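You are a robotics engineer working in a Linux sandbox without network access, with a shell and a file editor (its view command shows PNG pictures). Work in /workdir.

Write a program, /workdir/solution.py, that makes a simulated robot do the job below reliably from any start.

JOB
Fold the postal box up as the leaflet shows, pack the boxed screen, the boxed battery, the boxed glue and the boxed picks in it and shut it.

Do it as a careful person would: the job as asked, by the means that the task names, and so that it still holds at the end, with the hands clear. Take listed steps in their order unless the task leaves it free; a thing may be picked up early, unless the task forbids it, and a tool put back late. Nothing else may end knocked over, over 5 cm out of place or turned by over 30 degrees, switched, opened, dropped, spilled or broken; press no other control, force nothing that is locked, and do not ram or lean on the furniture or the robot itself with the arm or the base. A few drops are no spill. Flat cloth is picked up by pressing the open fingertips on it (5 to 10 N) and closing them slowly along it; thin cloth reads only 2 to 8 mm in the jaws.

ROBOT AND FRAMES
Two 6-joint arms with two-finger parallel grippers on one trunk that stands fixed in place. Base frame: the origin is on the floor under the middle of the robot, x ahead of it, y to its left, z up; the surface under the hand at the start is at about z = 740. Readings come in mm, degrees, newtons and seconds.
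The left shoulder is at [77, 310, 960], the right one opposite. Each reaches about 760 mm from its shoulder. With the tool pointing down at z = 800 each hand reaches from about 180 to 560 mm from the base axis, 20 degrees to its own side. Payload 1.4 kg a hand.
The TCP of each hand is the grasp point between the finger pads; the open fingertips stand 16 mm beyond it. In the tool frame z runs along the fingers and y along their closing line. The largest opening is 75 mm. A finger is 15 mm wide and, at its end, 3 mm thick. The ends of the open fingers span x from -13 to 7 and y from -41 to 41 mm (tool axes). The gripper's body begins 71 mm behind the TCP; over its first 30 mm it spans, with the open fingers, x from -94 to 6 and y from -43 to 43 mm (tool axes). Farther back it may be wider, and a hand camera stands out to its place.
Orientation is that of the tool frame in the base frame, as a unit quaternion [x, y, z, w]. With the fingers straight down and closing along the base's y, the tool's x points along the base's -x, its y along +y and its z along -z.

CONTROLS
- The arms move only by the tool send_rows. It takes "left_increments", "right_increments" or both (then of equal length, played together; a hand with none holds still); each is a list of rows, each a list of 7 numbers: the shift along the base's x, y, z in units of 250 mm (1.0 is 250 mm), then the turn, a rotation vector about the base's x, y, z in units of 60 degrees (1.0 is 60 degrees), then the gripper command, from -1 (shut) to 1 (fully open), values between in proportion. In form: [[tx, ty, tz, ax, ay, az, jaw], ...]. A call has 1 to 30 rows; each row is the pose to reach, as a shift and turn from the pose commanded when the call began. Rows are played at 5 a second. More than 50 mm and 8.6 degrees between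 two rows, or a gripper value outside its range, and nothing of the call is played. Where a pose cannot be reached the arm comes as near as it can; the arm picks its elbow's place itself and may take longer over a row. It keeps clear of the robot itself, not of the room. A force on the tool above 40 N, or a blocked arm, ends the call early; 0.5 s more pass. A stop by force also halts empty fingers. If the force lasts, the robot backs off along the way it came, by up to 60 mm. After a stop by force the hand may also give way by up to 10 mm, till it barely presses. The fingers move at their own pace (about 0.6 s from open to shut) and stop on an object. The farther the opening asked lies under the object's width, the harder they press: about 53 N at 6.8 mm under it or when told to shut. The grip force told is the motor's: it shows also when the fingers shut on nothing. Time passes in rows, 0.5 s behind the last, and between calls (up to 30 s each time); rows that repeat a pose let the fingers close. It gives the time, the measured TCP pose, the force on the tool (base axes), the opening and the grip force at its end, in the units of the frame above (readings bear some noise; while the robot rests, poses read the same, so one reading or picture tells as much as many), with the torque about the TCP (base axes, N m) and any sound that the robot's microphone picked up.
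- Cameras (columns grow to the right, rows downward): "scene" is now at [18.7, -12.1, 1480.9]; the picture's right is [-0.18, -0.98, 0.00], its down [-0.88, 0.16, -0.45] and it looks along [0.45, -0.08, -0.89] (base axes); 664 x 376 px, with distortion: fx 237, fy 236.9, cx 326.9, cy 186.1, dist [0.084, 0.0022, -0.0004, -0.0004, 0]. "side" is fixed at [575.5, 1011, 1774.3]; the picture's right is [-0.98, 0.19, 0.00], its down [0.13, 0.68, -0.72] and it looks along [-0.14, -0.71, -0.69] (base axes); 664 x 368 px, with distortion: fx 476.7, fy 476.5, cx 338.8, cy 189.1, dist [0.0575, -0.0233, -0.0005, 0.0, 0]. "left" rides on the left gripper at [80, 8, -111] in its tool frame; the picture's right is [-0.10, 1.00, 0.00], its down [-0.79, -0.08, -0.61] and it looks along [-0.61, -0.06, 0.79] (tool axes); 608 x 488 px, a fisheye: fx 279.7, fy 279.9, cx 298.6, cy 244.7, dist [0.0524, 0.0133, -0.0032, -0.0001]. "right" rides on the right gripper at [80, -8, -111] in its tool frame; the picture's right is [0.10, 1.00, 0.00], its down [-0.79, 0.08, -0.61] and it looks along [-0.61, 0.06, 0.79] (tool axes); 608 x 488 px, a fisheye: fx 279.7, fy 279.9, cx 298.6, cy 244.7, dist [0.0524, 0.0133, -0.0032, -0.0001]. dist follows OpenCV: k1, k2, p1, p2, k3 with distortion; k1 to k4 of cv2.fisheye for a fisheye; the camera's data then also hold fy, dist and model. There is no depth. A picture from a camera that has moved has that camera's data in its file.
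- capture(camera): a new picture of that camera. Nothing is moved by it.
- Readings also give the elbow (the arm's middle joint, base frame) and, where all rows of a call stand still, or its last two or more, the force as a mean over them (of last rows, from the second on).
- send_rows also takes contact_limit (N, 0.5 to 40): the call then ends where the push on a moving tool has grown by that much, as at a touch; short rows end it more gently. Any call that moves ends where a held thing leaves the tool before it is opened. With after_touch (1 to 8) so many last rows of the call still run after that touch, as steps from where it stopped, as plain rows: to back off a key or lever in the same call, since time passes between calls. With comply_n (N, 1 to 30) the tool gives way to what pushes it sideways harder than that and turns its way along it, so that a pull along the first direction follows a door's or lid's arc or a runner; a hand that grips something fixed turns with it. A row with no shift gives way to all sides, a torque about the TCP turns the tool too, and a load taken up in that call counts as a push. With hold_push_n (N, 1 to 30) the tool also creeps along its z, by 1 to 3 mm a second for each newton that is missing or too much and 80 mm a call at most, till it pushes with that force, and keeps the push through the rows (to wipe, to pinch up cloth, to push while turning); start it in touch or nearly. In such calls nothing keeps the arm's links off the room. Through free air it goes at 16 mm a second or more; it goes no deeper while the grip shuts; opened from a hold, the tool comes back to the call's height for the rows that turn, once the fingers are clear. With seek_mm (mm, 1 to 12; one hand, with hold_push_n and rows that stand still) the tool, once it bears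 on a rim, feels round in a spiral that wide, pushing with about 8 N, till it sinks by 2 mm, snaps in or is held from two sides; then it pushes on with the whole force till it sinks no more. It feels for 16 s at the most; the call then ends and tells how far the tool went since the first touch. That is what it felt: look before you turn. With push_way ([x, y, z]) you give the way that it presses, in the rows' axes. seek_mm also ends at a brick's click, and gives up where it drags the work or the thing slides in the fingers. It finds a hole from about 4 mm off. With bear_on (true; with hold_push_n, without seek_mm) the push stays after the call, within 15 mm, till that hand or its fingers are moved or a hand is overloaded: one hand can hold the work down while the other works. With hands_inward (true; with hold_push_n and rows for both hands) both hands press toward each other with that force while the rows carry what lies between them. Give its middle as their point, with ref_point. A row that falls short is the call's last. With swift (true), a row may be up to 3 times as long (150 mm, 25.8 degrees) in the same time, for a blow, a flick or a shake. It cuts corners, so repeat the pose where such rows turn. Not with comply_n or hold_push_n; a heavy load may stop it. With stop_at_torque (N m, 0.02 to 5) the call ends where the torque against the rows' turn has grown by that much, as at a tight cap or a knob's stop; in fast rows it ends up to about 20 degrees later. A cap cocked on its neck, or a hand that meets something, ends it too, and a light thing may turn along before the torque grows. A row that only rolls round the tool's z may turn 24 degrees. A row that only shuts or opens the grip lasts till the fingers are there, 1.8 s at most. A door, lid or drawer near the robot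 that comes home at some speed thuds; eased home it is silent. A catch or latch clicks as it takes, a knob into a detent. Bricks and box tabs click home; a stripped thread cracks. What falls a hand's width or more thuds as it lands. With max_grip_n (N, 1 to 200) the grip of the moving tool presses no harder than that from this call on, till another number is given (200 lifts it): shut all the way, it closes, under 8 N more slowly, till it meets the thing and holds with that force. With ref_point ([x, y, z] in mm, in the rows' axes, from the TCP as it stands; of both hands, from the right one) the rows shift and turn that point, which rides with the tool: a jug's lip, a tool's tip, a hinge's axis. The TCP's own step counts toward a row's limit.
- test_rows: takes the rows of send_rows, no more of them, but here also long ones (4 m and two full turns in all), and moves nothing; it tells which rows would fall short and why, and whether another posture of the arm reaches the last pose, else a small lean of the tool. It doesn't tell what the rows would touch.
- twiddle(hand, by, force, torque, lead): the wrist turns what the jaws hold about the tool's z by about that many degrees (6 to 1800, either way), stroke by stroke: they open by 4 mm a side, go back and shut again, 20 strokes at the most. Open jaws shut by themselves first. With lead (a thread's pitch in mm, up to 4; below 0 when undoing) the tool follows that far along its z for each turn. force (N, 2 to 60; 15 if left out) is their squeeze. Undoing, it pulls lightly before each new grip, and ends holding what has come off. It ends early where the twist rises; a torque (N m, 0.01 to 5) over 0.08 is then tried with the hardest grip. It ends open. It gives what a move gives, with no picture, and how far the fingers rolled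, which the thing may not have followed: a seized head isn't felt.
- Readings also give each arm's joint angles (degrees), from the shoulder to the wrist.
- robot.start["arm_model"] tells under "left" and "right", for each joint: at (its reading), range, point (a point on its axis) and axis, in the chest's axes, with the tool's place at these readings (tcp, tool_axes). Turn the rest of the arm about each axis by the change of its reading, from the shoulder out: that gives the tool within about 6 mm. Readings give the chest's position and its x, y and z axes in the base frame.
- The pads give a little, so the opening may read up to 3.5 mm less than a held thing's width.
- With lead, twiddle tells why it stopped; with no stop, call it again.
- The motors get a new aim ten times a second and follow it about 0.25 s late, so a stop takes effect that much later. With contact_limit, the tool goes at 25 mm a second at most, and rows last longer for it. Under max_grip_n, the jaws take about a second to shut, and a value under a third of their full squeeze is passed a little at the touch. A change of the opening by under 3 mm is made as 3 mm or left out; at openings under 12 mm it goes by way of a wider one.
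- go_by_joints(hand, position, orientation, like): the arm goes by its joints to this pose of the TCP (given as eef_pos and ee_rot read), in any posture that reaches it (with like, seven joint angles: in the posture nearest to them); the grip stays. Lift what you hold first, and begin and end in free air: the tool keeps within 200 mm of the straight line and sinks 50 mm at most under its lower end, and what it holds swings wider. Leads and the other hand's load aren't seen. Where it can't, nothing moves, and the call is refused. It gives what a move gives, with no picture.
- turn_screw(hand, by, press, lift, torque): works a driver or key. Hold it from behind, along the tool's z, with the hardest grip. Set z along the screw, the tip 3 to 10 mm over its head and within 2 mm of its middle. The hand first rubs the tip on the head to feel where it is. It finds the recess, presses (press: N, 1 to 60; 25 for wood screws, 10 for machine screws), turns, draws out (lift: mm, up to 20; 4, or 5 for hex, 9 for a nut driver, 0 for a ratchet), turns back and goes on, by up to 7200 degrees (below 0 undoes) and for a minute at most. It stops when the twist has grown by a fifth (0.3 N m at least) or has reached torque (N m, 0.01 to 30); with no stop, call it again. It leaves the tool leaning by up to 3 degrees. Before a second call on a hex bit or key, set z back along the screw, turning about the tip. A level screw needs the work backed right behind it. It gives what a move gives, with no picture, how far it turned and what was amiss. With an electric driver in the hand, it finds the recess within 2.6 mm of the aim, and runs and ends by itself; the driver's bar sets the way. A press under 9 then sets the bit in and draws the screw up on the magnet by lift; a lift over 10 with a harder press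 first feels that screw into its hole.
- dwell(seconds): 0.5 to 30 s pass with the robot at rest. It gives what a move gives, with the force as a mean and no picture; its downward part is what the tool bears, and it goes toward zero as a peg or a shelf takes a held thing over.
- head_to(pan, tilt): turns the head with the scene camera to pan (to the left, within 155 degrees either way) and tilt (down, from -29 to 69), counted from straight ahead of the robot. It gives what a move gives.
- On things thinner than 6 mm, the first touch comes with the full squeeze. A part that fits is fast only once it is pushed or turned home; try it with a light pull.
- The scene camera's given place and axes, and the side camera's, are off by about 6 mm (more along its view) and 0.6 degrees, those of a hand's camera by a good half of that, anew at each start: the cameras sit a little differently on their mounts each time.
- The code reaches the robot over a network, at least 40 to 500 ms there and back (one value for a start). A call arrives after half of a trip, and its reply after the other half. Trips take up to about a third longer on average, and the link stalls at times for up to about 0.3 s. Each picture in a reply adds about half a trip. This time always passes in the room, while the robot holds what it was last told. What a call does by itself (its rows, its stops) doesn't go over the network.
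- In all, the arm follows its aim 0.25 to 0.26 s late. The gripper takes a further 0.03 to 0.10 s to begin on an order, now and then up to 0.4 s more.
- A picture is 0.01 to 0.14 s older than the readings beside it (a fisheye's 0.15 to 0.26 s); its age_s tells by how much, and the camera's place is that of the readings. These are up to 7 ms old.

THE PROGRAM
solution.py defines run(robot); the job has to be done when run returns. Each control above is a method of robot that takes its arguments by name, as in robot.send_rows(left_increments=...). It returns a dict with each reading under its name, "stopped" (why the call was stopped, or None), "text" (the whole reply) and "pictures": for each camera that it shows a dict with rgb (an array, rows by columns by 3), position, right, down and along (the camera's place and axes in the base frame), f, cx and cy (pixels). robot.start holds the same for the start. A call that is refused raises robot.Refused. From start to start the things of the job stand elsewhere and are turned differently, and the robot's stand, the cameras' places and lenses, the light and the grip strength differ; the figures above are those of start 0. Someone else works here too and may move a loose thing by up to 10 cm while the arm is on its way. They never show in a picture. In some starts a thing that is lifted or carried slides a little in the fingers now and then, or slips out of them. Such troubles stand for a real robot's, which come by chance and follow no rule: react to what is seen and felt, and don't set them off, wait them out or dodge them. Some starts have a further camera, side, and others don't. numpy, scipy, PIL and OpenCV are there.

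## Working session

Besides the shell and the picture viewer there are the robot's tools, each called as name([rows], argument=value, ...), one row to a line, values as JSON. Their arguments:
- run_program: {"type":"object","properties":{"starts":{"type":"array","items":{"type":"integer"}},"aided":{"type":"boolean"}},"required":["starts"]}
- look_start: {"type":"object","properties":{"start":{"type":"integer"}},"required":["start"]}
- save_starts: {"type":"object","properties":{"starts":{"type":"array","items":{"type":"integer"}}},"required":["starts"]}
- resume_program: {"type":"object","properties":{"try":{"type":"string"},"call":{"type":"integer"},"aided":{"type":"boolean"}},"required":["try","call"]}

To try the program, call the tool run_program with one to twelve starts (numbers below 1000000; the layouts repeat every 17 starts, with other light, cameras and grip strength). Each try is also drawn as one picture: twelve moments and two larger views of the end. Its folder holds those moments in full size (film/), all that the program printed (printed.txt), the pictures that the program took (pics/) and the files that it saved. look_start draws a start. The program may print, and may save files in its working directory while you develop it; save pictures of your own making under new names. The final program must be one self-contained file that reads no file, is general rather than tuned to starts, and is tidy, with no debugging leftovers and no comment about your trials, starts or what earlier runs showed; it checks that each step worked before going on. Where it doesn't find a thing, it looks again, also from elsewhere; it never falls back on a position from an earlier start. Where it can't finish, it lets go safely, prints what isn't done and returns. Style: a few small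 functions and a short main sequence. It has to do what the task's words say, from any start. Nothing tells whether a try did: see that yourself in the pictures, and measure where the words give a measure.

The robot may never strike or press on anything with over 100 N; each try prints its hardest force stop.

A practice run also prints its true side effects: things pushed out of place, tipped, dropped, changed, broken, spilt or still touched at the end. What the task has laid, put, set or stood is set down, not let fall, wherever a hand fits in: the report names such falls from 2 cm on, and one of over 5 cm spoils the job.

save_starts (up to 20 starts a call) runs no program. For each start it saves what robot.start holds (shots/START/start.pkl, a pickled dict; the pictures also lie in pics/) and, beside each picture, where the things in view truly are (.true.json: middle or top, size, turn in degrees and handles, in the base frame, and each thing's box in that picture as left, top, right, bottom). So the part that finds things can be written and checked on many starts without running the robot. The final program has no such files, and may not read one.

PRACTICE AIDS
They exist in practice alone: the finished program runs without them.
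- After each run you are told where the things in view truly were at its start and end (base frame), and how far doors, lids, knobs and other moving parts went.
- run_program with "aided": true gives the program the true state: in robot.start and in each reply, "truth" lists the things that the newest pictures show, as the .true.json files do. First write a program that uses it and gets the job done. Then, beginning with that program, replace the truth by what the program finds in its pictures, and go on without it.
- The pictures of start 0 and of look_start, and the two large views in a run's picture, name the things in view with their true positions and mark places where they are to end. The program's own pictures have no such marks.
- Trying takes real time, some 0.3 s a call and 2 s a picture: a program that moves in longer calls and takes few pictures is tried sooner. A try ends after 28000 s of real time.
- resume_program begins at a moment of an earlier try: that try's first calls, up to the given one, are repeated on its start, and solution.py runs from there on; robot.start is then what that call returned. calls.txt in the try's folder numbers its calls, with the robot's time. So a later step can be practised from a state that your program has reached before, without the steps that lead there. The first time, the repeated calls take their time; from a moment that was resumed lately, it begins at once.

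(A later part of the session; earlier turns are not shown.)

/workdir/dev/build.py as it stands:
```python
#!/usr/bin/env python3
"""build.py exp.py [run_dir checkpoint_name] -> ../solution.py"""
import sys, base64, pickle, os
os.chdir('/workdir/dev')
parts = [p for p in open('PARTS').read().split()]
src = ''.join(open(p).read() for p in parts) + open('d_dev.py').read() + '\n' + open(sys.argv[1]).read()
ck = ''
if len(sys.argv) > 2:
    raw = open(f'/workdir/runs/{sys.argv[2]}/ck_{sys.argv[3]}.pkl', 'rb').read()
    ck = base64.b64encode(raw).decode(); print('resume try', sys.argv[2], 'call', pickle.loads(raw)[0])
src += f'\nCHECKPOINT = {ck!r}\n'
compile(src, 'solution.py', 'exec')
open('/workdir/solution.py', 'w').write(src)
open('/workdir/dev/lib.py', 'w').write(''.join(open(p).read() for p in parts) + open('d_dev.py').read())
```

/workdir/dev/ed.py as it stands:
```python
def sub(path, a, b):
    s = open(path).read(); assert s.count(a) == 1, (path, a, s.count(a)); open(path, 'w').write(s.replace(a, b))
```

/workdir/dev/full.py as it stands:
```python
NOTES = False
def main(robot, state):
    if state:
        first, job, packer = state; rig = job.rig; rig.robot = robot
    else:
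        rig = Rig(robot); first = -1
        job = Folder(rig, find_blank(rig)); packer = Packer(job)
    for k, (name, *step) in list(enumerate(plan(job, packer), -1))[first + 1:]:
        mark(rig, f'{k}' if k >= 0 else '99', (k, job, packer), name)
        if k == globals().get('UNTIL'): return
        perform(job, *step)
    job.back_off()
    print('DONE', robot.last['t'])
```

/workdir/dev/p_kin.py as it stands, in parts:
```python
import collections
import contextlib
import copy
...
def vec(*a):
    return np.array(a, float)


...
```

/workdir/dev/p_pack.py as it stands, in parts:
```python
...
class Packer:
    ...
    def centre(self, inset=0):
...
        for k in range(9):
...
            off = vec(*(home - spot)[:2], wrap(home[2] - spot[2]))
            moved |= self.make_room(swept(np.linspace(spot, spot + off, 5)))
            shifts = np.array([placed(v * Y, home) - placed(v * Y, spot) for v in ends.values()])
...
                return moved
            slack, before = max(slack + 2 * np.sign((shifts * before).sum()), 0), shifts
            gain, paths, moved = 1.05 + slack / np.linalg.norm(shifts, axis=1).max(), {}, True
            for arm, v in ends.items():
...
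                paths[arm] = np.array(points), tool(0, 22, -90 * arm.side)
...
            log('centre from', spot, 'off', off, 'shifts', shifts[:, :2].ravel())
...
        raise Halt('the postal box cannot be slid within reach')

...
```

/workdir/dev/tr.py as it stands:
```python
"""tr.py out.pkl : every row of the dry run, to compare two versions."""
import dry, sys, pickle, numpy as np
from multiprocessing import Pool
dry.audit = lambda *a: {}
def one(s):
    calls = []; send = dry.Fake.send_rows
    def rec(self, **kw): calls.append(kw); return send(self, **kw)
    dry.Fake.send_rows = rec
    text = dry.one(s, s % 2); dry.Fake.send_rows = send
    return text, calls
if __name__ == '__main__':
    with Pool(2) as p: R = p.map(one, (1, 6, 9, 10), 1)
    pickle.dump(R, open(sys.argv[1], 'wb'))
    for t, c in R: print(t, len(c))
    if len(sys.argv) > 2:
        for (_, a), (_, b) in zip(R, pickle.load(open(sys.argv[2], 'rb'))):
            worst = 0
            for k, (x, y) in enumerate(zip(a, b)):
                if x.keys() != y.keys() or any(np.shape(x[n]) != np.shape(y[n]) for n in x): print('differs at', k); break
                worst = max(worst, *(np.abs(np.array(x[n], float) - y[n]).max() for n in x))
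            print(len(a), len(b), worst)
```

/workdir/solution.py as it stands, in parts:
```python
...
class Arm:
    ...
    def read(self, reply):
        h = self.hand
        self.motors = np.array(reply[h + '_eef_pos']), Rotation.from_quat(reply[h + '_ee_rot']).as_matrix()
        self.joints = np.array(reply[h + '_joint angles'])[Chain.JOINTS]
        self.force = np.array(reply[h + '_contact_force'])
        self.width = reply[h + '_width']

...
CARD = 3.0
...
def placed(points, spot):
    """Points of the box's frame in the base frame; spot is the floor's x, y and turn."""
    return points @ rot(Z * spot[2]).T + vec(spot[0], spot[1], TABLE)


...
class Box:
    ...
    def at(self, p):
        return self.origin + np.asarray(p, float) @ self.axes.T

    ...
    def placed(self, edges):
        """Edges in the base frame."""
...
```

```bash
        name, wall, s = side + ear, side + 'side', SIDES[side]

        def step(a, opening, turned=None, upright=89):
            bent = self.box.changed(angles={name: a, wall: upright})
            p = bent.on(name, (s * 131, arm.end * (PANELS[name][2] + 46), CARD / 2))
            return Step(p, tool(arm.end * s * ((a if turned is None else turned) - 90)), opening)

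        def around(turned):
            outer = step(first - 12 - (turned - first) / 3, 60, turned, self.box.angles[wall])
            return outer.moved(-30 * vec(s * cos(turned), arm.end * sin(turned), 0))

        def reached(to):
            return arm.margin(*self.box.pose(to.p, to.R)) > 2

        first = max(self.box.angles[name], -42)
        turned = next((a for a in np.arange(max(first, -15), 90) if reached(around(a))), 0)
        start = next((a for a in np.arange(turned, 90) if reached(step(a - 5, 0, a))), 0)
        self.travel(arm, around(turned), 80)
        self.go(arm, step(start - 5, 14, start), step=6)
        self.go(arm, step(start - 5, 0, start), rest=2, max_grip_n=15)
        note(self, arm, 'gripped')
        held = arm.width > 0.8
        for part in ((start, 90), (90, 163)):
            self.go(arm, *[step(a, 0) for a in np.linspace(*part, 8)], step=10, rest=2)
            note(self, arm, f'turned {part[1]}')
        back = step(88, 24)
        self.go(arm, *[step(a, 0) for a in np.linspace(163, 95, 6)], back, back, back.moved(50 * Z))
        return held

    def ears_are_in(self, ear):
        arm, angles = self.front if 'front' in ear else self.back, range(-52, 111 if self.tries else -30, 2)
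        self.look(arm, 60 * arm.end, *(shapes({side + ear: angles}) for side in SIDES), across=True)
        return not self.ears_out(ear)

    def ears_out(self, ear):
        least = (82 if 'front' in ear else 85) - 2.5 * self.tries
        return [side for side in SIDES if self.box.angles[side + ear] < least]

    def turn_ears(self, ear):
        arm = self.front if 'front' in ear else self.back
        with self.holding(self.other(arm), -15, -70 * arm.end):
            for side in self.ears_out(ear):
                self.box.angles[side + ear] = 85 if self.turn_ear(arm, side, ear) else -40

    def scoop(self, arm, panel, edge, crease, bends, last, u=-20):
        """Slide one open finger under a raised edge and lift it until the wall at the floor stands at an angle."""
        inward, (opening, run_up) = -arm.end * Y, (75, 48) if panel == 'lid' else (60, 26)

        def step(a, gap=0.0, bends=bends):
            bent, slope = self.box.changed(angles={crease: a, **bends}), a + sum(bends.values())
            p = bent.on(panel, (u, edge - 12 * arm.end, -np.interp(slope, (10, 40), (6, 0)) - gap))
            lever = p - vec(u, 81.3 * arm.end, 0)
            force = 270 * np.cross(lever, X) * -arm.end / (lever @ lever)
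            force -= unit(lever) * np.interp(slope, (30, 60), (1.5, 0))
            R = tool(0, np.interp(a, (8, 25), (60, 50)), -90 * arm.end)
            middle = vec(p[0], p[1], max(p[2], 2)) + R[:, 1] * np.sign(R[2, 1]) * opening / 2
            return Step(middle, R, opening, None if gap else force)

        first = self.box.angles[crease]
        under = step(first, 14, {name: self.box.angles[name] for name in bends})
        start = under.moved(-run_up * inward)
        self.travel(arm, start.moved(15 * Z), 130)
        self.go(arm, start, under.pressed(1.5 * inward - Z), step=5, rest=1)
        note(self, arm, 'under')
        for part in ((first - 5, 25), (25, 50), (50, last)):
            self.go(arm, *map(step, np.linspace(*part, 8)), step=10, rest=2)
            note(self, arm, f'lifted {part[1]}')
        back = [step(a, 3) for a in np.linspace(last, 35, 6)]
        self.go(arm, *back, back[-1].moved(-50 * inward), step=15)

    def front_is_up(self):
        choices = shapes({'front': [0, *range(30, 71, 2)], ('top', 'inner'): range(0, 17, 4)})
        return self.look(self.front, -60, choices)['front'] > 29

    def raise_front(self):
        self.pinch_up(self.front, vec(0, -121, CARD), -Y, 61.5, tool(0, 20, 0), (30, 36))
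        self.box.angles.update(top=4, inner=6)
        self.look(self.front, -60, shapes({('top', 'inner'): range(0, 17)}))
        with self.holding(self.back, -25, 28):
            self.scoop(self.front, 'inner', -182.5, 'front', dict(top=14, inner=6), 88)
        self.box.angles.update(front=49, top=6, inner=6)

    def roll_front(self, arm, u):
        """Stand the front wall up and fold its top and the inner wall over with one finger while the other backs it."""
        def step(front, over, under, force=None):
            top, reach = np.interp(over, (15, 60, 100, 130), (5, 35, 68, 84)), np.interp(over, (130, 150), (15, 24))
            bent = self.box.changed(angles=dict(front=front, top=top, inner=over - top))
            p, lean = bent.on('inner', (u, -136 - reach, -under)), np.interp(over, (100, 130, 165), (45, 30, 0))
            opening = 45 if over < 70 else (p[1] + 82.8) / cos(lean) + np.interp(over, (70, 130, 150), (14, 3, 0))
            R = tool(0, lean, 90)
            return Step(p - R[:, 1] * opening / 2, R, opening, force)

        def rising(a):
            return step(a, 16, np.interp(a, (45, 70), (6, 2)), 4 * way_at(74 - a))

        def rolling(a):
            inward = np.interp(a, (25, 50, 80, 130, 150), (7, 5, 1, 2, 3))
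            down = np.interp(a, (25, 60, 100, 130, 150), (5, 10, 14, 12, 5))
            return step(90, a, np.interp(a, (40, 90), (2, 0)), vec(0, inward, -down))

        angles = self.box.angles
        first = min(angles['front'] + (angles['top'] + angles['inner']) / 2 - 6, 50)
        start = step(first, 5, 14)
        self.travel(arm, start.moved(-40 * Y), 70)
        self.go(arm, start, *map(rising, np.linspace(first, 90, 8)), step=10, rest=2)
        note(self, arm, 'raised')
        for part in ((25, 35, 45, 55, 60, 70, 80), (90, 100, 110, 120), (125, 130, 135, 140, 150)):
            self.go(arm, *map(rolling, part), step=6, rest=2, max_grip_n=20)
            note(self, arm, f'down {part[-1]}')
            if part[0] > 80 and self.tip(arm)[2] > 38:
                raise Halt('the inner wall does not go down')

    def click_tabs(self, arm, u):
        """Squeeze the doubled front wall and work it down till both tabs click, then press on its top."""
        def step(v, z, opening=0.0, force=None):
            return Step(vec(u, v, z), tool(0), opening, force)

        self.go(arm, step(-68.5, 10, 29, vec(0, 3, -4)), step=4)
        clicks = self.rig.clicks
        for grip, push in ((30, 14), (42, 20), (50, 26)):
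            self.go(arm, step(-76, 12, 0, vec(0, 3, 3)), step=3, rest=6, max_grip_n=grip)
            note(self, arm, f'squeezed {grip}')
            self.go(arm, *[step(-77, 10, 0, vec(0, pull, -push)) for pull in (3, -6, 10, 0)], step=4, max_grip_n=push)
            note(self, arm, 'pushed')
            if self.rig.clicks >= clicks + 2:
                break
        self.go(arm, step(-77, 12), step(-77, 12, 30), step(-77, 12, 30), step(-77, 70, 30), step=10)
        note(self, arm, 'opened')
        ridge = step(-75.5, 51)
        self.go(arm, ridge.moved(15 * Z), rest=4, max_grip_n=40)
        self.go(arm, ridge, ridge.pressed(-25 * Z), step=5, rest=2)
        note(self, arm, 'ridge')
        self.go(arm, ridge, ridge.moved(15 * Z), step=5)

    def front_is_locked(self):
        choices = shapes({'front': range(27, 91, 3), ('top', 'inner'): range(0, 71, 7)}) + [LOCKED]
        angles = self.look(self.front, -60, choices)
        if angles['front'] > 82 and angles['top'] + angles['inner'] > 165:
            self.box.locked = WALLS
            angles.update(WALLS)
        return bool(self.box.locked)

    def lock_front(self):
        with self.holding(self.back, -25, 28):
            self.roll_front(self.front, -15)
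            self.click_tabs(self.front, -15)
        self.box.angles.update(WALLS)

    def lid_slope(self):
        self.look(self.front, 0, shapes({'back': range(0, 57, 4), 'lid': range(0, 61, 5)}))
        return self.box.lid_slope

    def back_is_up(self):
        return self.lid_slope() > 30 and self.box.angles['back'] > 24

    def push_back_wall(self):
        """Slide the shut fingers in under the raised lid, which rides up on them, and stand the back wall up."""
        R, crease = tool(0, 50, -90), vec(-20, 81.3, CARD / 2)
        way = [Step(vec(-20, 290, 30), R), Step(vec(-20, 135, 12), R, 0, 2 * way_at(130))]
        way += [Step(crease + 40 * way_at(a) - 3 * way_at(a + 90), R, 0, 5 * way_at(a + 90)) for a in range(20, 91, 10)]
        self.travel(self.back, way[0], self.headroom + 10)
        self.go(self.back, *way, step=12, rest=2)
        note(self, self.back, 'wall up')
        return way

    def raise_back(self):
        """Raise the back wall by the lid; by the wall itself where the lid's own crease has given way instead."""
        arm, raised = self.back, self.box.lid_slope > 30
        if not raised and self.look(arm, 240, shapes({'flap': range(0, 61, 2)}))['flap'] < 15:
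            self.pinch_up(arm, vec(0, 274, CARD), Y, 50, tool(0, 20, 0))
            self.box.angles['flap'] = 16
            self.look(arm, 240, shapes({'flap': range(0, 41, 2)}))
        with self.holding(self.front, -25, 10, 30, 20):
            flap = self.box.angles['flap']
            if raised:
                self.go(arm, *[step.pressed(None) for step in self.push_back_wall()[::-1]], step=15)
            elif flap < 35:
                self.scoop(arm, 'flap', 324, 'back', dict(lid=14, flap=max(flap, 10)), 91)
            else:
                self.scoop(arm, 'lid', 283, 'back', dict(lid=17), 91)
            self.box.angles.update(back=38, lid=max(self.box.angles['lid'], 5), flap=max(flap, 20))

    def lay_back(self):
        """Press the raised lid back onto the table, where its wings and flap can be folded."""
        def step(share, gap=0.0, force=0.0):
            bent = self.box.changed(angles={name: share * self.box.angles[name] for name in ('back', 'lid')})
            return Step(bent.on('lid', (-20, 180, CARD + gap)), tool(0, 10), 0, -force * bent.folding('lid')[0][:, 2])

        with self.holding(self.front, -25, 10, 30, 15):
            self.travel(self.back, step(1, 25), 210)
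            down = [step(share, 0, 2.5) for share in np.linspace(1, 0, 8)]
            self.go(self.back, *down, step(0, 0, 12), step=10, rest=3)
            self.go(self.back, step(0), step(0.25), step(0.5, 20), step=10)
            self.box.angles.update(back=4, lid=2)

    def lower_lid(self):
        """Push the lid over till it is a third open, and stay on it with the other finger behind the back wall."""
        held = self.hold(self.front, -15, -66, 50, 22, 48)
        self.push_back_wall()
        over = [astride((v, z), (v + span, z - span), push) for v, z, span, push in
                ((104, 70, 2, (-2, 0)), (110, 160, 2, (-1.5, 0)), (76, 160, 18, (-2.5, -1)), (50, 145, 42, (-2.5, -2)),
                 (39, 122, 53, (-3, -2.5)), (41, 97, 53, (-3, -3)))]
        if self.box.angles['lid'] > 30:
            over = [at_rear(45, 1, 3, off) for off in (65, 15, 0)]
        self.go(self.back, *over, at_rear(45, 4.5, 2), at_rear(45, 4.5), step=8, rest=2)
        note(self, self.back, 'lid over')
        away = [held.moved(vec(0, -15, 12)), Step(vec(-20, -135, 80), held.R), Step(vec(-20, -135, 150), held.R, 50)]
        self.go(self.front, held, *away, step=12, rest=2)
        box = ajar(self.rig.look(self.front), self.box)
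        if not box:
            raise Halt('the lid has not come over')
        self.box = box
        log(f'[{self.rig.robot.n}] ajar', self.box.origin, self.box.angles['lid'], self.box.angles['flap'], true_box(self.rig.robot.truth), {k: v for k, v in true_angles(self.box, self.rig.robot.truth).items() if k in ('lid', 'flap') or 'wing' in k})
        if box.angles['lid'] < 46:
            raise Halt('the lid does not come down')

    def tuck_flap(self):
        """One finger bends the flap in and draws it down behind the inner wall; the other keeps it at its distance."""
        v, z = self.box.on('flap', (0, 311, 0))[1:]
        at_flap = astride((v, z), (v - 22, z - 60))
        self.go(self.front, at_flap.moved(vec(0, -45, 25)), at_flap.moved(15 * Z), at_flap, step=10, rest=2)
        self.together((astride((-72, 108), (-92, 50), (1.5, -1.5)), at_rear(44, 1.5, 1.5)),
                      (astride((-66, 97), (-88, 40), (2.5, -1)), at_rear(42, 1.5, 2.5)),
                      (astride((-59.5, 92), (-82.8, 36), (3.5, -1), (3, 0)), at_rear(38, 1.5, 6)),
                      (astride((-60.5, 81), (-82.8, 33), (3.5, -1), (3, -1)), at_rear(33, 1.5, 6)),
                      (astride((-62.5, 68), (-82.8, 30), (3.5, -1), (3, -1)), at_rear(28, 2, 6)),
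                      (astride((-65.5, 54), (-82.8, 28), (3.5, -2), (3, -1)), at_rear(22, 3, 6)), step=7, rest=2)
        note(self, self.front, 'tucked')
        if self.tip(self.front)[2] > 44:
            raise Halt('the flap has missed its way in')
        free, top = astride((-85, 58), (-100, 32)), at_rear(12, off=5)
        self.together((free, at_rear(16, 6)), step=4, rest=2)
        self.go(self.back, at_rear(10, 12, off=5), step=4, rest=4)
        self.together((free.moved(-20 * Y), top), (free.moved(vec(0, -50, 70)), top.moved(70 * Z)), step=10)

    def press_lid(self):
        above = Step(vec(-15, -40, 95), tool(0))
        self.travel(self.front, above)
        self.rig.move({self.front: self.way(self.front, [above.moved(-55 * Z)])}, step=6, contact_limit=14)
        self.go(self.front, above)
        self.rig.anchor(self.front)

    def shut(self):
        if self.box.lid_slope > 160:
            self.press_lid()
        else:
            self.lower_lid()
            self.tuck_flap()
        self.box.angles.update(back=88, lid=94, flap=85)
EOF
cat > /tmp/e.py <<'EOF'
from ed import sub
import re
# arm
sub('p_arm.py', """            rows.append([float(v) for v in np.r_[(p - p0) / 250, rotvec(R @ R0.T) / 60, np.clip(opening / 37.5 - 1, -1, 1)]])
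""", """            rows.append(np.r_[(p - p0) / 250, rotvec(R @ R0.T) / 60, np.clip(opening / 37.5 - 1, -1, 1)].tolist())
""")
sub('p_arm.py', """            p, R = arm.aim
            self.take(self.call('go_by_joints', hand=arm.hand, position=p.tolist(), like=np.insert(arm.joints, 2, 0).tolist(),
                                orientation=Rotation.from_matrix(R).as_quat().tolist()))
""", """            (p, R), like = arm.aim, np.insert(arm.joints, 2, 0)
            self.take(self.call('go_by_joints', hand=arm.hand, position=p.tolist(), like=like.tolist(),
                                orientation=Rotation.from_matrix(R).as_quat().tolist()))
""")
sub('p_arm.py', """        dark = cv2.morphologyEx((light < 0.42 * np.percentile(light, 90)).astype(np.uint8), cv2.MORPH_OPEN, np.ones((7, 7)))
""", """        dark = (light < 0.42 * np.percentile(light, 90)).astype(np.uint8)
        dark = cv2.morphologyEx(dark, cv2.MORPH_OPEN, np.ones((7, 7)))
""")
sub('p_arm.py', '''return why it stopped early, if so."""
''', '''return why it stopped early, if so.

        Card that slides out of the fingers stops a call too; unless something is carried, the rest is then played.
        """
''')
sub('p_arm.py', '''    def follow(self, ways, **options):
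''', '''    def follow(self, ways, **options):
        """A move that has to go through."""
''')
sub('p_arm.py', "self.scene_errors, self.clicks = np.zeros(6), 0", "self.scene_errors, self.table_edge, self.clicks = np.zeros(6), None, 0")
sub('p_arm.py', "        self.opening = 75.0\n", "        self.opening, self.white, self.end = 75.0, None, None\n")
# blank
sub('p_blank.py', '''Find the flat blank and the table's edge, and calibrate the arms on the blank; again if it was moved meanwhile.''', '''Find the flat blank and calibrate the arms and cameras on it; again if it was moved meanwhile.''')
sub('p_blank.py', "    return x[48:], scatter\n", "    log('scatter', len(scatter), scatter)\n    return x[48:]\n")
sub('p_blank.py', "        spot, scatter = calibrate(rig, spot, views)\n", "        spot = calibrate(rig, spot, views)\n        rig.table_edge = table_edge(views[0])\n")
sub('p_blank.py', "spot, len(scatter), scatter, (rig", "spot, (rig")
sub('p_blank.py', "return spot, table_edge(views[0])", "return spot")
# box
sub('p_box.py', "Each panel's parent, its outward way, its crease's distance from the floor's middle and its outline, lying flat.", "Each flat panel's parent, its outward way, its crease's distance from the floor's middle and its outline.")
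s = open('p_box.py').read()
a = s.index("    for s, name in ((-1, 'near '), (1, 'far ')):"); b = s.index("    return found\n")
s = s[:a] + """    side = [(101.3, -79), (150, -79), (150, 78), (101.3, 78)]
    front_ear = [(103, -79), (103, -138), (138, -138), (147.7, -119), (148.2, -79)]
    back_ear = [(103, 78), (103, 134), (138.4, 134), (148.2, 115.5), (148.2, 78)]
    wing = [(97, 135.5), (110, 140), (120.7, 150.2), (130, 164.5), (138.1, 182), (138.1, 262), (97, 277.5)]
    for s, name in ((-1, 'near '), (1, 'far ')):
        found[name + 'side'] = 'floor', s * X, 101.3, np.multiply(side, (s, 1))
        found[name + 'front ear'] = name + 'side', -Y, 79, np.multiply(front_ear, (s, 1))
        found[name + 'back ear'] = name + 'side', Y, 78, np.multiply(back_ear, (s, 1))
        found[name + 'wing'] = 'lid', s * X, 97, np.multiply(wing, (s, 1))
""" + s[b:]
open('p_box.py', 'w').write(s)
sub('p_box.py', """                found[name] = np.stack([face, np.where(brown[:, None], -facing, normals), np.cross(normals, Z)])[:, seen]
""", """                across = np.where(brown[:, None], -facing, normals)
                found[name] = np.stack([face, across, np.cross(normals, Z)])[:, seen]
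""")
sub('p_box.py', """    def folding(self, name):
""", """    @property
    def lid_slope(self):
        return self.angles['back'] + self.angles['lid']

    def folding(self, name):
""")
# see
sub('p_see.py', """    return [{name: a for names, a in zip(groups, angles) for name in names} for angles in itertools.product(*ranges.values())]
""", """    return [{name: a for names, a in zip(groups, angles) for name in names}
            for angles in itertools.product(*ranges.values())]
""")
sub('p_see.py', "The box with its lid held a little open, from three lines: the wall top's and the flap's two. None if they are faint.", "The box with its lid held ajar, from the wall top's line and the flap's two; None if they are faint.")
sub('p_see.py', """    ridge, crease, edge = (functools.partial(sharpness, *line) for line in (('top', -137.5, -1), ('flap', 282, -1), ('flap', 324, 1)))
""", """    lines = ('top', -137.5, -1), ('flap', 282, -1), ('flap', 324, 1)
    ridge, crease, edge = (functools.partial(sharpness, *line) for line in lines)
""")
# item
sub('p_item.py', """    grid = placed(np.stack(np.broadcast_arrays(np.arange(-80, 80, 8.)[:, None], np.arange(-60, 260, 8.), CARD), -1), spot)
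    seen = [v.sample(tints(v), grid)[(v.sample(v.blue, grid) > 60) & (v.sample(v.rgb, grid).max(2) < 245)] for v in views]
""", """    on = placed(grid(np.arange(-80, 80, 8), np.arange(-60, 260, 8), CARD), spot)
    seen = [v.sample(tints(v), on)[(v.sample(v.blue, on) > 60) & (v.sample(v.rgb, on).max(2) < 245)] for v in views]
""")
sub('p_item.py', "np.stack(np.broadcast_arrays(x[:, None], y, top), -1)", "grid(x, y, top)")
sub('p_arm.py', "np.stack(np.broadcast_arrays(x[:, None], y[None], z), -1)", "grid(x, y, z)")
sub('p_kin.py', """def rot(v):
""", '''def grid(x, y, z):
    """Points on a level plane, with rows along x and columns along y."""
    return np.stack(np.broadcast_arrays(x[:, None], y, z), -1)


def rot(v):
''')
sub('p_arm.py', "The picture laid onto the level plane z, with rows along x and columns along y.", "The picture laid onto a level grid.")
sub('p_item.py', "'name hand size tint place'", "'name size tint place'")
s = open('p_item.py').read(); s = s.replace(" 'left',", '').replace(" 'right',", ''); open('p_item.py', 'w').write(s)
sub('p_item.py', """def radius(item):
    return np.hypot(*item.size[:2]) / 2


""", '')
# pack
sub('p_pack.py', "HOME = 388\n", """# the box's best distance from the robot, and the points of one half of the table to look at
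HOME = 388
LOOKOUTS = ((380, 380), (620, 380), (260, 300), (450, 560), (300, 500), (560, 220), (340, 150), (420, 0))
""")
s = open('p_pack.py').read()
a = s.index("def slide("); b = s.index("def patch(")
s = s[:a] + '''def slide(rig, paths, press, friction=0.55):
    """Draw something flat over the table under the shut fingertips; paths holds each arm's points and its turn."""
    def touching(arm, p, R):
        R = arm.eased(p, R)
        return p - low_corner(R), R

    poses = {arm: [touching(arm, p, R) for p in points] for arm, (points, R) in paths.items()}
    ways = {arm: points[-1] - points[0] for arm, (points, _) in paths.items()}
    longest = np.linalg.norm(list(ways.values()), axis=1).max()
    press = {arm: max(press * np.linalg.norm(way) / longest, 2.5) for arm, way in ways.items()}
    pull = {arm: friction * press[arm] * way / max(np.linalg.norm(way), 5) for arm, way in ways.items()}
    for arm, ((p, R), *_) in poses.items():
        rig.travel(arm, (p + 15 * Z, R, 0), 80, max_grip_n=40, rest=2)
    rig.follow({arm: [way[0], arm.pressing(*way[0], -press[arm] * Z)] for arm, way in poses.items()}, step=8)
    for first in (1, -1, -1):
        rig.follow({arm: [arm.pressing(*pose, pull[arm] - press[arm] * Z) for pose in way[first:]]
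                    for arm, way in poses.items()}, step=12)
        lag = {arm: (way[-1][0] - arm.pose[0]) * [1, 1, 0] for arm, way in poses.items()}
        log(f'[{rig.robot.n}] slide', *[f'{arm.hand} way {(way[-1][0] - way[0][0])[:2]} lag {way[-1][0] - arm.pose[0]} F {arm.force}' for arm, way in poses.items()])
        if np.abs(list(lag.values())).max() < 3:
            break
        pull = {arm: pull[arm] + 0.2 * lag[arm].clip(-10, 10) for arm in poses}
    ends = {arm: (way[-1][0] - lag[arm], way[-1][1]) for arm, way in poses.items()}
    rig.follow({arm: [arm.pressing(p, R, -press[arm] * Z), (p, R), (p + 20 * Z, R)]
                for arm, (p, R) in ends.items()}, step=8)


''' + s[b:]
a = s.index("    def scan("); b = s.index("    def sight(")
s = s[:a] + '''    def scan(self, wanted):
        """Look over the table till the wanted items are found, first on the side where they were last seen."""
        wanted, likely = list(wanted), [self.arm_for(item) for item in wanted if item in self.spots]
        for (x, y), arm in sorted(itertools.product(LOOKOUTS, self.rig.arms), key=lambda look: look[1] not in likely):
            if not wanted:
                break
            near = vec(x, y * arm.side, TABLE)
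            if y < 300:
                self.job.park(self.job.other(arm))
            peer(self.rig, arm, near, 250, self.job.headroom)
            view = self.rig.look(arm)
            for item in list(wanted):
                miss, spot = find_item(view, item, near, 300, 1.5)
                report_item(self, 'scan', item, miss, spot)
                if miss < 3:
                    self.spots[item] = spot
                    wanted.remove(item)
        if wanted:
            raise Halt(f'the boxed {wanted[0].name} is not to be found')

''' + s[b:]
open('p_pack.py', 'w').write(s)
sub('p_pack.py', """        goal = min((base + r * vec(cos(a), arm.side * sin(a), 0) for a in range(-6, 36, 3) for r in (450, 470, 490)), key=cost)
""", """        goals = (base + r * vec(cos(a), arm.side * sin(a), 0) for a in range(-6, 36, 3) for r in (450, 470, 490))
        goal = min(goals, key=cost)
""")
sub('p_pack.py', """        for turn, x, y in itertools.product((0, 90), np.arange(max(300, self.job.edge + 15), 600, 15), range(300, 525, 15)):
""", """        nearest = max(300, self.rig.table_edge + 15)
        for turn, x, y in itertools.product((0, 90), np.arange(nearest, 600, 15), range(300, 525, 15)):
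""")
sub('p_pack.py', "job.edge + inset", "self.rig.table_edge + inset")
sub('p_pack.py', "Slide the box to where the hands reach all of it, at least inset from the table's edge; return whether anything was moved.", "Slide the box within reach, at least inset from the table's edge; return whether anything was moved.")
sub('p_pack.py', """        return np.linalg.norm((self.spots[item] - self.place_for(item))[:2]) < 12 and np.abs(u).max() < 95 and v.min() > -68
""", """        off = np.linalg.norm((self.spots[item] - self.place_for(item))[:2])
        return off < 12 and np.abs(u).max() < 95 and v.min() > -68
""")
sub('p_pack.py', """            self.rig.travel(arm, (p + 75 * Z, arm.eased(p + 75 * Z, R)), job.headroom if arm is job.back else 75, rest=2, carrying=True)
""", """            height = job.headroom if arm is job.back else 75
            self.rig.travel(arm, (p + 75 * Z, arm.eased(p + 75 * Z, R)), height, rest=2, carrying=True)
""")
sub('p_pack.py', "job.box.angles['back'] + job.box.angles['lid'] > 176", "job.box.lid_slope > 176")
sub('p_pack.py', """        except Slipped as trouble:
            log('slipped', trouble)
""", """        except Slipped:
            log('slipped', traceback.format_exc()[-200:])
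""")
for f in ('p_pack.py', 'p_main.py'):
    s = open(f).read(); s = re.sub(r'(?<!the )\bjob\b', 'folder', s); open(f, 'w').write(s)
sub('d_dev.py', "'Job', 'Box'", "'Folder', 'Box'")
for f in ('full.py', 'e35.py', 'e40.py'): sub(f, "Job(rig, *find_blank(rig))", "Folder(rig, find_blank(rig))")
sub('dry.py', "lib.Job.see", "lib.Folder.see")
sub('dry.py', "job = Job(rig, vec(*b['centre'][:2], b['yaw']), 297 if s in (9, 10, 15, 16) or os.environ.get('FAR') else 200);", "job = Folder(rig, vec(*b['centre'][:2], b['yaw'])); rig.table_edge = 297 if s in (9, 10, 15, 16) or os.environ.get('FAR') else 200;")
sub('dry.py', "job.edge += dx", "rig.table_edge += dx")
EOF
./py /tmp/e.py
cat > p_main.py <<'EOF'


# ---------------------------------------------------------------- the job

def plan(folder, packer):
    """The steps in their order: what each is, how to tell that it is done, how to try it, and what to do before."""
    given, centre = functools.partial, packer.centre

    def nothing():
        return False

    def fold(name):
        inset = 120 if 'near' in name else 0
        return f'fold the {name}', given(folder.is_folded, name), given(folder.fold, name), given(centre, inset)

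    def turn(ear):
        return f'turn the {ear}s in', given(folder.ears_are_in, ear), given(folder.turn_ears, ear), centre

    def pack(item):
        return f'pack the boxed {item.name}', given(packer.is_packed, item), given(packer.pack, item), nothing

    return [('slide the box within reach', lambda: not centre(), nothing, nothing),
            fold('far side'), fold('near side'), turn('front ear'), turn('back ear'),
            ('raise the front wall', folder.front_is_up, folder.raise_front, centre),
            ('lock the front wall', folder.front_is_locked, folder.lock_front, centre),
            ('raise the back wall', folder.back_is_up, folder.raise_back, centre),
            ('lay the lid back', lambda: folder.lid_slope() < 18, folder.lay_back, nothing),
            fold('far wing'), fold('near wing'), fold('flap'),
            ('lift the lid', folder.back_is_up, folder.raise_back, centre),
            *map(pack, ITEMS),
            ('shut the lid', packer.is_shut, folder.shut, nothing)]


def perform(folder, done, attempt, prepare, tries=6):
    """Try a step until it is seen to be done."""
    trouble = 'it does not come out right'
    for folder.tries in range(tries + 1):
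        try:
            if done() or prepare() and done():
                return
            if folder.tries < tries:
                attempt()
        except Halt as halt:
            trouble = halt
            log('HALT', halt, [f'{f.name}:{f.lineno}' for f in traceback.extract_tb(halt.__traceback__)[1:5]])
            folder.back_off()
            folder.find()
    raise Halt(trouble)


def run(robot):
    rig = Rig(robot)
    try:
        folder = Folder(rig, find_blank(rig))
    except Halt as trouble:
        print(f'Stopped: {trouble}. Not done: folding, packing and shutting the box.')
        return
    steps = plan(folder, Packer(folder))
    try:
        while steps:
            perform(folder, *steps[0][1:])
            del steps[0]
    except Exception as trouble:
        print(f'Stopped: {trouble}. Not done:', '; '.join(name for name, *_ in steps))
    folder.back_off()
EOF
python3 build.py full.py && ./py tr.py /tmp/tr1.pkl /tmp/tr0.pkl; cat $(cat PARTS) | grep -v '^ *\(log\|note\|report\|report_item\)(' | awk 'length>120'; grep -n 'radius\|\.hand ==' p_*.py d_dev.py
```

```text
['1 1 347 1075 pic>331,-435 scr>366,360 scr>402,-10 DRAW bat [548. 351.] bat>430,55 glu>316,31 pic>359,58'] 347
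['6 -1 337 1050 scr>366,450 scr>406,10 DRAW bat [539. 402.] bat>434,-55 glu>320,-31 pic>362,-58'] 337
['9 -1 398 1201 glu>356,-345 pic>337,-420 DRAW scr [526. 451.] scr>400,10 DRAW bat [547. 351.] bat>428,-55 glu>314,-31 pic>356,-58'] 398
['10 1 401 1208 glu>362,-435 scr>378,360 pic>343,-510 scr>406,-10 DRAW bat [544. 377.] bat>434,55 glu>320,31 pic>362,58'] 401
347 347 1.8318679906315083e-15
337 337 3.6637359812630166e-15
398 398 1.817990202823694e-15
401 401 4.092646360698282e-15
                points = [placed(vec(-u * folder.box.side, v, CARD), s) for s in np.linspace(spot, spot + gain * off, 5)]
```

```bash
cd /workdir/dev && cat > /tmp/e.py <<'EOF'
from ed import sub
sub('p_pack.py', """            for arm, v in ends.items():
                u = np.clip(345 - folder.box.at(v * Y)[0], -55, 55)
                points = [placed(vec(-u * folder.box.side, v, CARD), s) for s in np.linspace(spot, spot + gain * off, 5)]
""", """            for arm, v in ends.items():
                across = np.clip(folder.box.at(v * Y)[0] - 345, -55, 55) * folder.box.side
                points = [placed(vec(across, v, CARD), s) for s in np.linspace(spot, spot + gain * off, 5)]
""")
sub('p_kin.py', "import collections\n", '''"""Fold a postal box from its flat blank, pack four small boxes into it and shut it.

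The arms and cameras are first calibrated on the blank. From then on one hand holds the box while the other
folds, and after every step a model of the box is fitted to a picture to see that the step has worked.
Lengths are in mm, angles in degrees and forces in newtons.
"""
import collections
''')
EOF
./py /tmp/e.py
cat > final.py <<'EOF'
#!/usr/bin/env python3
"""The parts without the harness -> ../solution.py"""
import os, re, ast, builtins, symtable
os.chdir('/workdir/dev')
src = ''.join(open(p).read() for p in open('PARTS').read().split())
src = ''.join(l for l in src.splitlines(True) if not re.match(r' *(log|note|report|report_item)\(', l))
tree = ast.parse(src)
top = symtable.symtable(src, 's', 'exec'); known = {s.get_name() for s in top.get_symbols() if s.is_assigned() or s.is_imported() or s.is_namespace()} | set(dir(builtins))
def walk(t):
    for s in t.get_symbols():
        if s.is_global() and s.is_referenced() and s.get_name() not in known: print('undefined', s.get_name(), t.get_name())
    for c in t.get_children(): walk(c)
walk(top)
words = re.findall(r'\w+', src)
for n in ast.walk(tree):
    if isinstance(n, (ast.FunctionDef, ast.ClassDef)) and words.count(n.name) < 2 and n.name != 'run': print('unused', n.name)
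    if isinstance(n, ast.FunctionDef):
        loads = {m.id for m in ast.walk(n) if isinstance(m, ast.Name) and isinstance(m.ctx, ast.Load)}
        for name in {m.id for m in ast.walk(n) if isinstance(m, ast.Name) and isinstance(m.ctx, ast.Store)} | {a.arg for a in n.args.args}:
            if name not in loads and name not in ('_', 'self'): print('unused variable', name, 'in', n.name)
for s in top.get_symbols():
    if words.count(s.get_name()) < 2 and s.get_name() != 'run': print('unused global', s.get_name())
open('/workdir/solution.py', 'w').write(src); print(len(src.splitlines()), 'lines, longest', max(map(len, src.splitlines())))
EOF
python3 build.py full.py && ./py tr.py /tmp/tr1.pkl /tmp/tr0.pkl | tail -4; python3 final.py; sed -n '/^# -* moving things/,/^# -* the job/p' ../solution.py
```

```text
347 347 1.8318679906315083e-15
337 337 3.6637359812630166e-15
398 398 1.817990202823694e-15
401 401 4.092646360698282e-15
1660 lines, longest 120
# ---------------------------------------------------------------- moving things

# the box's best distance from the robot, and the points of one half of the table to look at
HOME = 388
LOOKOUTS = ((380, 380), (620, 380), (260, 300), (450, 560), (300, 500), (560, 220), (340, 150), (420, 0))


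def slide(rig, paths, press, friction=0.55):
    """Draw something flat over the table under the shut fingertips; paths holds each arm's points and its turn."""
    def touching(arm, p, R):
        R = arm.eased(p, R)
        return p - low_corner(R), R

    poses = {arm: [touching(arm, p, R) for p in points] for arm, (points, R) in paths.items()}
    ways = {arm: points[-1] - points[0] for arm, (points, _) in paths.items()}
    longest = np.linalg.norm(list(ways.values()), axis=1).max()
    press = {arm: max(press * np.linalg.norm(way) / longest, 2.5) for arm, way in ways.items()}
    pull = {arm: friction * press[arm] * way / max(np.linalg.norm(way), 5) for arm, way in ways.items()}
    for arm, ((p, R), *_) in poses.items():
        rig.travel(arm, (p + 15 * Z, R, 0), 80, max_grip_n=40, rest=2)
    rig.follow({arm: [way[0], arm.pressing(*way[0], -press[arm] * Z)] for arm, way in poses.items()}, step=8)
    for first in (1, -1, -1):
        rig.follow({arm: [arm.pressing(*pose, pull[arm] - press[arm] * Z) for pose in way[first:]]
                    for arm, way in poses.items()}, step=12)
        lag = {arm: (way[-1][0] - arm.pose[0]) * [1, 1, 0] for arm, way in poses.items()}
        if np.abs(list(lag.values())).max() < 3:
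            break
        pull = {arm: pull[arm] + 0.2 * lag[arm].clip(-10, 10) for arm in poses}
    ends = {arm: (way[-1][0] - lag[arm], way[-1][1]) for arm, way in poses.items()}
    rig.follow({arm: [arm.pressing(p, R, -press[arm] * Z), (p, R), (p + 20 * Z, R)]
                for arm, (p, R) in ends.items()}, step=8)


def patch(item, spot, room=True):
    """The rectangle that an item takes up, with or without room for the fingers."""
    return tuple(spot[:2]), (item.size[0] + 12 * room, item.size[1] + 28 * room), spot[3]


def swept(blanks):
    """The rectangles that the blank passes over on its way through spots, and that the hands need at the last."""
    sizes = [(305, 515)] * (len(blanks) - 2) + [(350, 550), (150, 710)]
    return [(tuple(placed(70 * Y, b)[:2]), size, b[2]) for b, size in zip([*blanks[1:], blanks[-1]], sizes)]


def overlaps(rectangle, others):
    return any(cv2.rotatedRectangleIntersection(rectangle, other)[0] for other in others)


def peer(rig, arm, p, distance, height):
    """Bring a hand's camera to look at a point."""
    heading = arm.bearing(p)
    poses = [(p - R @ vec(30, 0, distance), R) for R in (tool(heading, lean, heading) for lean in range(0, 61, 4))]
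    rig.travel(arm, (*max(poses, key=lambda pose: min(arm.margin(*pose), 12)), 75), height, rest=3)


def grips(arm, item, spots):
    """Hand poses that hold an item the same way at each of its spots, or None."""
    for lean in (0, 6, 12, 18, 24, -6, -12, -18):
        poses = []
        for s in spots:
            turns = [tool(h, lean, h) for h in (s[3], s[3] + 180)]
            options = [(s[:3] + (item.size[2] - 11) * Z - low_corner(R) * Z, R) for R in turns]
            poses.append(max(options, key=lambda o: min(arm.margin(*o), arm.margin(o[0] + 55 * Z, o[1]))))
        if all(arm.margin(p + z * Z, R) > 6 for p, R in poses for z in (0, 55)):
            return poses


class Packer:
    """Finds the items, keeps them out of the way and puts them into the box."""

    def __init__(self, folder):
        self.folder, self.rig, self.spots = folder, folder.rig, {}

    def arm_for(self, item):
        return self.rig.left if self.spots[item][1] > 0 else self.rig.right

    def others(self, item):
        return [patch(other, spot) for other, spot in self.spots.items() if other is not item]

    def scan(self, wanted):
        """Look over the table till the wanted items are found, first on the side where they were last seen."""
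        wanted, likely = list(wanted), [self.arm_for(item) for item in wanted if item in self.spots]
        for (x, y), arm in sorted(itertools.product(LOOKOUTS, self.rig.arms), key=lambda look: look[1] not in likely):
            if not wanted:
                break
            near = vec(x, y * arm.side, TABLE)
            if y < 300:
                self.folder.park(self.folder.other(arm))
            peer(self.rig, arm, near, 250, self.folder.headroom)
            view = self.rig.look(arm)
            for item in list(wanted):
                miss, spot = find_item(view, item, near, 300, 1.5)
                if miss < 3:
                    self.spots[item] = spot
                    wanted.remove(item)
        if wanted:
            raise Halt(f'the boxed {wanted[0].name} is not to be found')

    def sight(self, arm, item):
        """Look for an item from where the hand is, else from farther off; return how far it is from where it was."""
        near = self.spots[item]
        miss, spot = find_item(self.rig.look(arm), item, near, 190)
        if miss < 2.5:
            self.spots[item] = spot
            return np.linalg.norm((spot - near)[:2]) + abs(wrap(2 * (spot[3] - near[3]))) / 2
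        self.scan([item])
        return np.inf

    def draw_near(self, arm, item):
        """Slide an item that lies too far off toward the arm, past the others."""
        peer(self.rig, arm, self.spots[item][:3], 130, 70)
        if self.sight(arm, item) > 40:
            return
        spot, base = self.spots[item], arm.chain.points[0] * [1, 1, 0] + TABLE * Z
        taken = self.others(item) + [(tuple(self.folder.box.at(70 * Y)[:2]), (260, 540), self.folder.box.turn)]

        def cost(goal):
            path = np.linspace(spot, np.r_[goal, spot[3]], 12)
            return np.linalg.norm(goal - spot[:3]) + 100 * sum(overlaps(patch(item, s), taken) for s in path)

        goals = (base + r * vec(cos(a), arm.side * sin(a), 0) for a in range(-6, 36, 3) for r in (450, 470, 490))
        goal = min(goals, key=cost)
        on_top = item.size[2] * Z - 4 * unit(goal - spot[:3])
        slide(self.rig, {arm: (np.linspace(spot[:3], goal, 6) + on_top, tool(arm.bearing(goal) + 80 * arm.side))}, 7)
        self.spots[item] = np.r_[goal, spot[3]]

    def pick(self, arm, item, goal):
        """Grip an item so that it can be set down at goal; return the hand's poses here and there."""
        opening = min(item.size[1] + (11 if np.linalg.norm((self.spots[item] - goal)[:2]) < 25 else 24), 75)
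        for _ in range(8):
            poses = grips(arm, item, [self.spots[item], goal])
            if not poses:
                self.draw_near(arm, item)
                continue
            self.rig.travel(arm, (poses[0][0] + 45 * Z, poses[0][1], opening), 60, rest=2)
            poses = self.sight(arm, item) < 25 and grips(arm, item, [self.spots[item], goal])
            if not poses:
                continue
            p, R = poses[0]
            self.rig.travel(arm, (p + 22 * Z, R), 0)
            self.rig.follow({arm: [(p, R)]}, step=8, rest=1)
            self.rig.follow({arm: [(p, R, 0)]}, rest=6, max_grip_n=14)
            if -7 < arm.width - item.size[1] < 2.5:
                return poses
            self.let_go(arm, opening)
        raise Halt(f'the boxed {item.name} cannot be gripped')

    def let_go(self, arm, opening):
        p, R = arm.pose
        self.rig.follow({arm: [(p, R, opening)] * 4 + [(p + 25 * Z, R), (p + 55 * Z, R)]}, step=10)

    def put(self, arm, item, p, R):
        self.rig.follow({arm: [(p + 25 * Z, R)]}, step=15, carrying=True)
        self.rig.follow({arm: [(p, R), arm.pressing(p, R, -2 * Z)]}, step=6, rest=1, carrying=True)
        self.let_go(arm, item.size[1] + 5)

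    def free_spot(self, arm, item, taken):
        """A place out of the way, and as near the robot as may be, so that it leaves room for the next item."""
        nearest = max(300, self.rig.table_edge + 15)
        for turn, x, y in itertools.product((0, 90), np.arange(nearest, 600, 15), range(300, 525, 15)):
            spot = vec(x + item.size[turn // 90] / 2, y * arm.side, TABLE, turn)
            if not overlaps(patch(item, spot), taken + self.others(item)) and grips(arm, item, [spot]):
                return spot
        raise Halt(f'there is no room for the boxed {item.name}')

    @contextlib.contextmanager
    def carrying(self, arm, item, goal):
        """Pick an item up for the way to goal and look for it afterward; put it back if the way is barred."""
        (p, R), there = self.pick(arm, item, goal)
        try:
            yield there
        except Slipped:
            self.spots[item] = np.r_[arm.pose[0][:2], TABLE, 0]
            self.let_go(arm, 75)
        except Halt:
            self.rig.travel(arm, (p + 28 * Z, R), self.folder.headroom, carrying=True)
            self.put(arm, item, p, R)
            raise
        self.sight(arm, item)

    def make_room(self, taken):
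        """Set aside the items that lie within the rectangles taken; return whether there were any."""
        self.scan([item for item in ITEMS if item not in self.spots])
        for moves in range(12):
            in_way = [item for item, spot in self.spots.items() if overlaps(patch(item, spot, False), taken)]
            if not in_way:
                return moves > 0
            item = min(in_way, key=lambda item: self.spots[item][0])
            arm = self.arm_for(item)
            goal = self.free_spot(arm, item, taken)
            self.folder.clear(self.folder.other(arm))
            with self.carrying(arm, item, goal) as (p, R):
                self.rig.travel(arm, (p + 28 * Z, R), 38, carrying=True)
                self.put(arm, item, p, R)
                self.spots[item] = goal
        raise Halt('there is no room to fold the postal box')

    def centre(self, inset=0):
        """Slide the box within reach, at least inset from the table's edge; return whether anything was moved."""
        folder, moved, slack, before = self.folder, False, 5, 0
        home = vec(max(HOME, self.rig.table_edge + inset), 28 * folder.box.side, 90 * (1 + folder.box.side))
        for k in range(9):
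            spot, ends = folder.box.spot, {folder.front: -45, folder.back: 265}
            off = vec(*(home - spot)[:2], wrap(home[2] - spot[2]))
            moved |= self.make_room(swept(np.linspace(spot, spot + off, 5)))
            shifts = np.array([placed(v * Y, home) - placed(v * Y, spot) for v in ends.values()])
            if (np.abs(shifts[:, :2]) - k // 2 <= ((10 if folder.box.locked else 7, 15), (15, 15))).all():
                return moved
            slack, before = max(slack + 2 * np.sign((shifts * before).sum()), 0), shifts
            gain, paths, moved = 1.05 + slack / np.linalg.norm(shifts, axis=1).max(), {}, True
            for arm, v in ends.items():
                across = np.clip(folder.box.at(v * Y)[0] - 345, -55, 55) * folder.box.side
                points = [placed(vec(across, v, CARD), s) for s in np.linspace(spot, spot + gain * off, 5)]
                paths[arm] = np.array(points), tool(0, 22, -90 * arm.side)
                folder.clear(arm)
            slide(self.rig, paths, 12, 0.35 if folder.box.locked else 0.55)
            folder.box = folder.box.changed(off * [1, 1, 0], Z * off[2])
            folder.look(folder.front, -60)
        raise Halt('the postal box cannot be slid within reach')

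    def place_for(self, item):
        u, v, turn = item.place
        return np.r_[self.folder.box.at((u, v, CARD)), self.folder.box.turn + turn]

    def is_packed(self, item):
        """Whether an item lies at its place, clear of where the lid's wings and flap come down."""
        u, v, _ = self.folder.box.local(corners(item, self.spots[item])).T
        off = np.linalg.norm((self.spots[item] - self.place_for(item))[:2])
        return off < 12 and np.abs(u).max() < 95 and v.min() > -68

    def pack(self, item):
        folder, arm = self.folder, self.arm_for(item)
        folder.clear(folder.other(arm))
        if arm is folder.back:
            folder.park(arm)
        with self.carrying(arm, item, self.place_for(item)) as (p, R):
            height = folder.headroom if arm is folder.back else 75
            self.rig.travel(arm, (p + 75 * Z, arm.eased(p + 75 * Z, R)), height, rest=2, carrying=True)
            planned = self.place_for(item)
            if not folder.see(arm):
                raise Halt('the postal box is not where it was')
            goal = self.place_for(item)
            p, R = p + (goal - planned)[:3], rot(Z * wrap(goal[3] - planned[3])) @ R
            self.rig.follow({arm: [(p + 60 * Z, R)]}, step=15, carrying=True)
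            self.put(arm, item, p, R)
            self.spots[item] = goal

    def is_shut(self):
        """Whether the lid hides all items and lies level."""
        folder = self.folder
        folder.hover(folder.front, -90)
        view = self.rig.look(folder.front)
        if any(find_item(view, item, self.spots[item])[0] < 3 for item in ITEMS):
            folder.box.angles['flap'] = min(folder.box.angles['flap'], 55)
            folder.lid_slope()
            return False
        folder.look(folder.front, -90, shapes({'back': [88], 'lid': range(50, 99, 2), 'flap': [85]}))
        return folder.see(folder.front, least=0.78 - 0.04 * folder.tries) and folder.box.lid_slope > 176


# ---------------------------------------------------------------- the job
```

```bash
cd /workdir/dev && python3 build.py full.py
```

```text
(no output)
```

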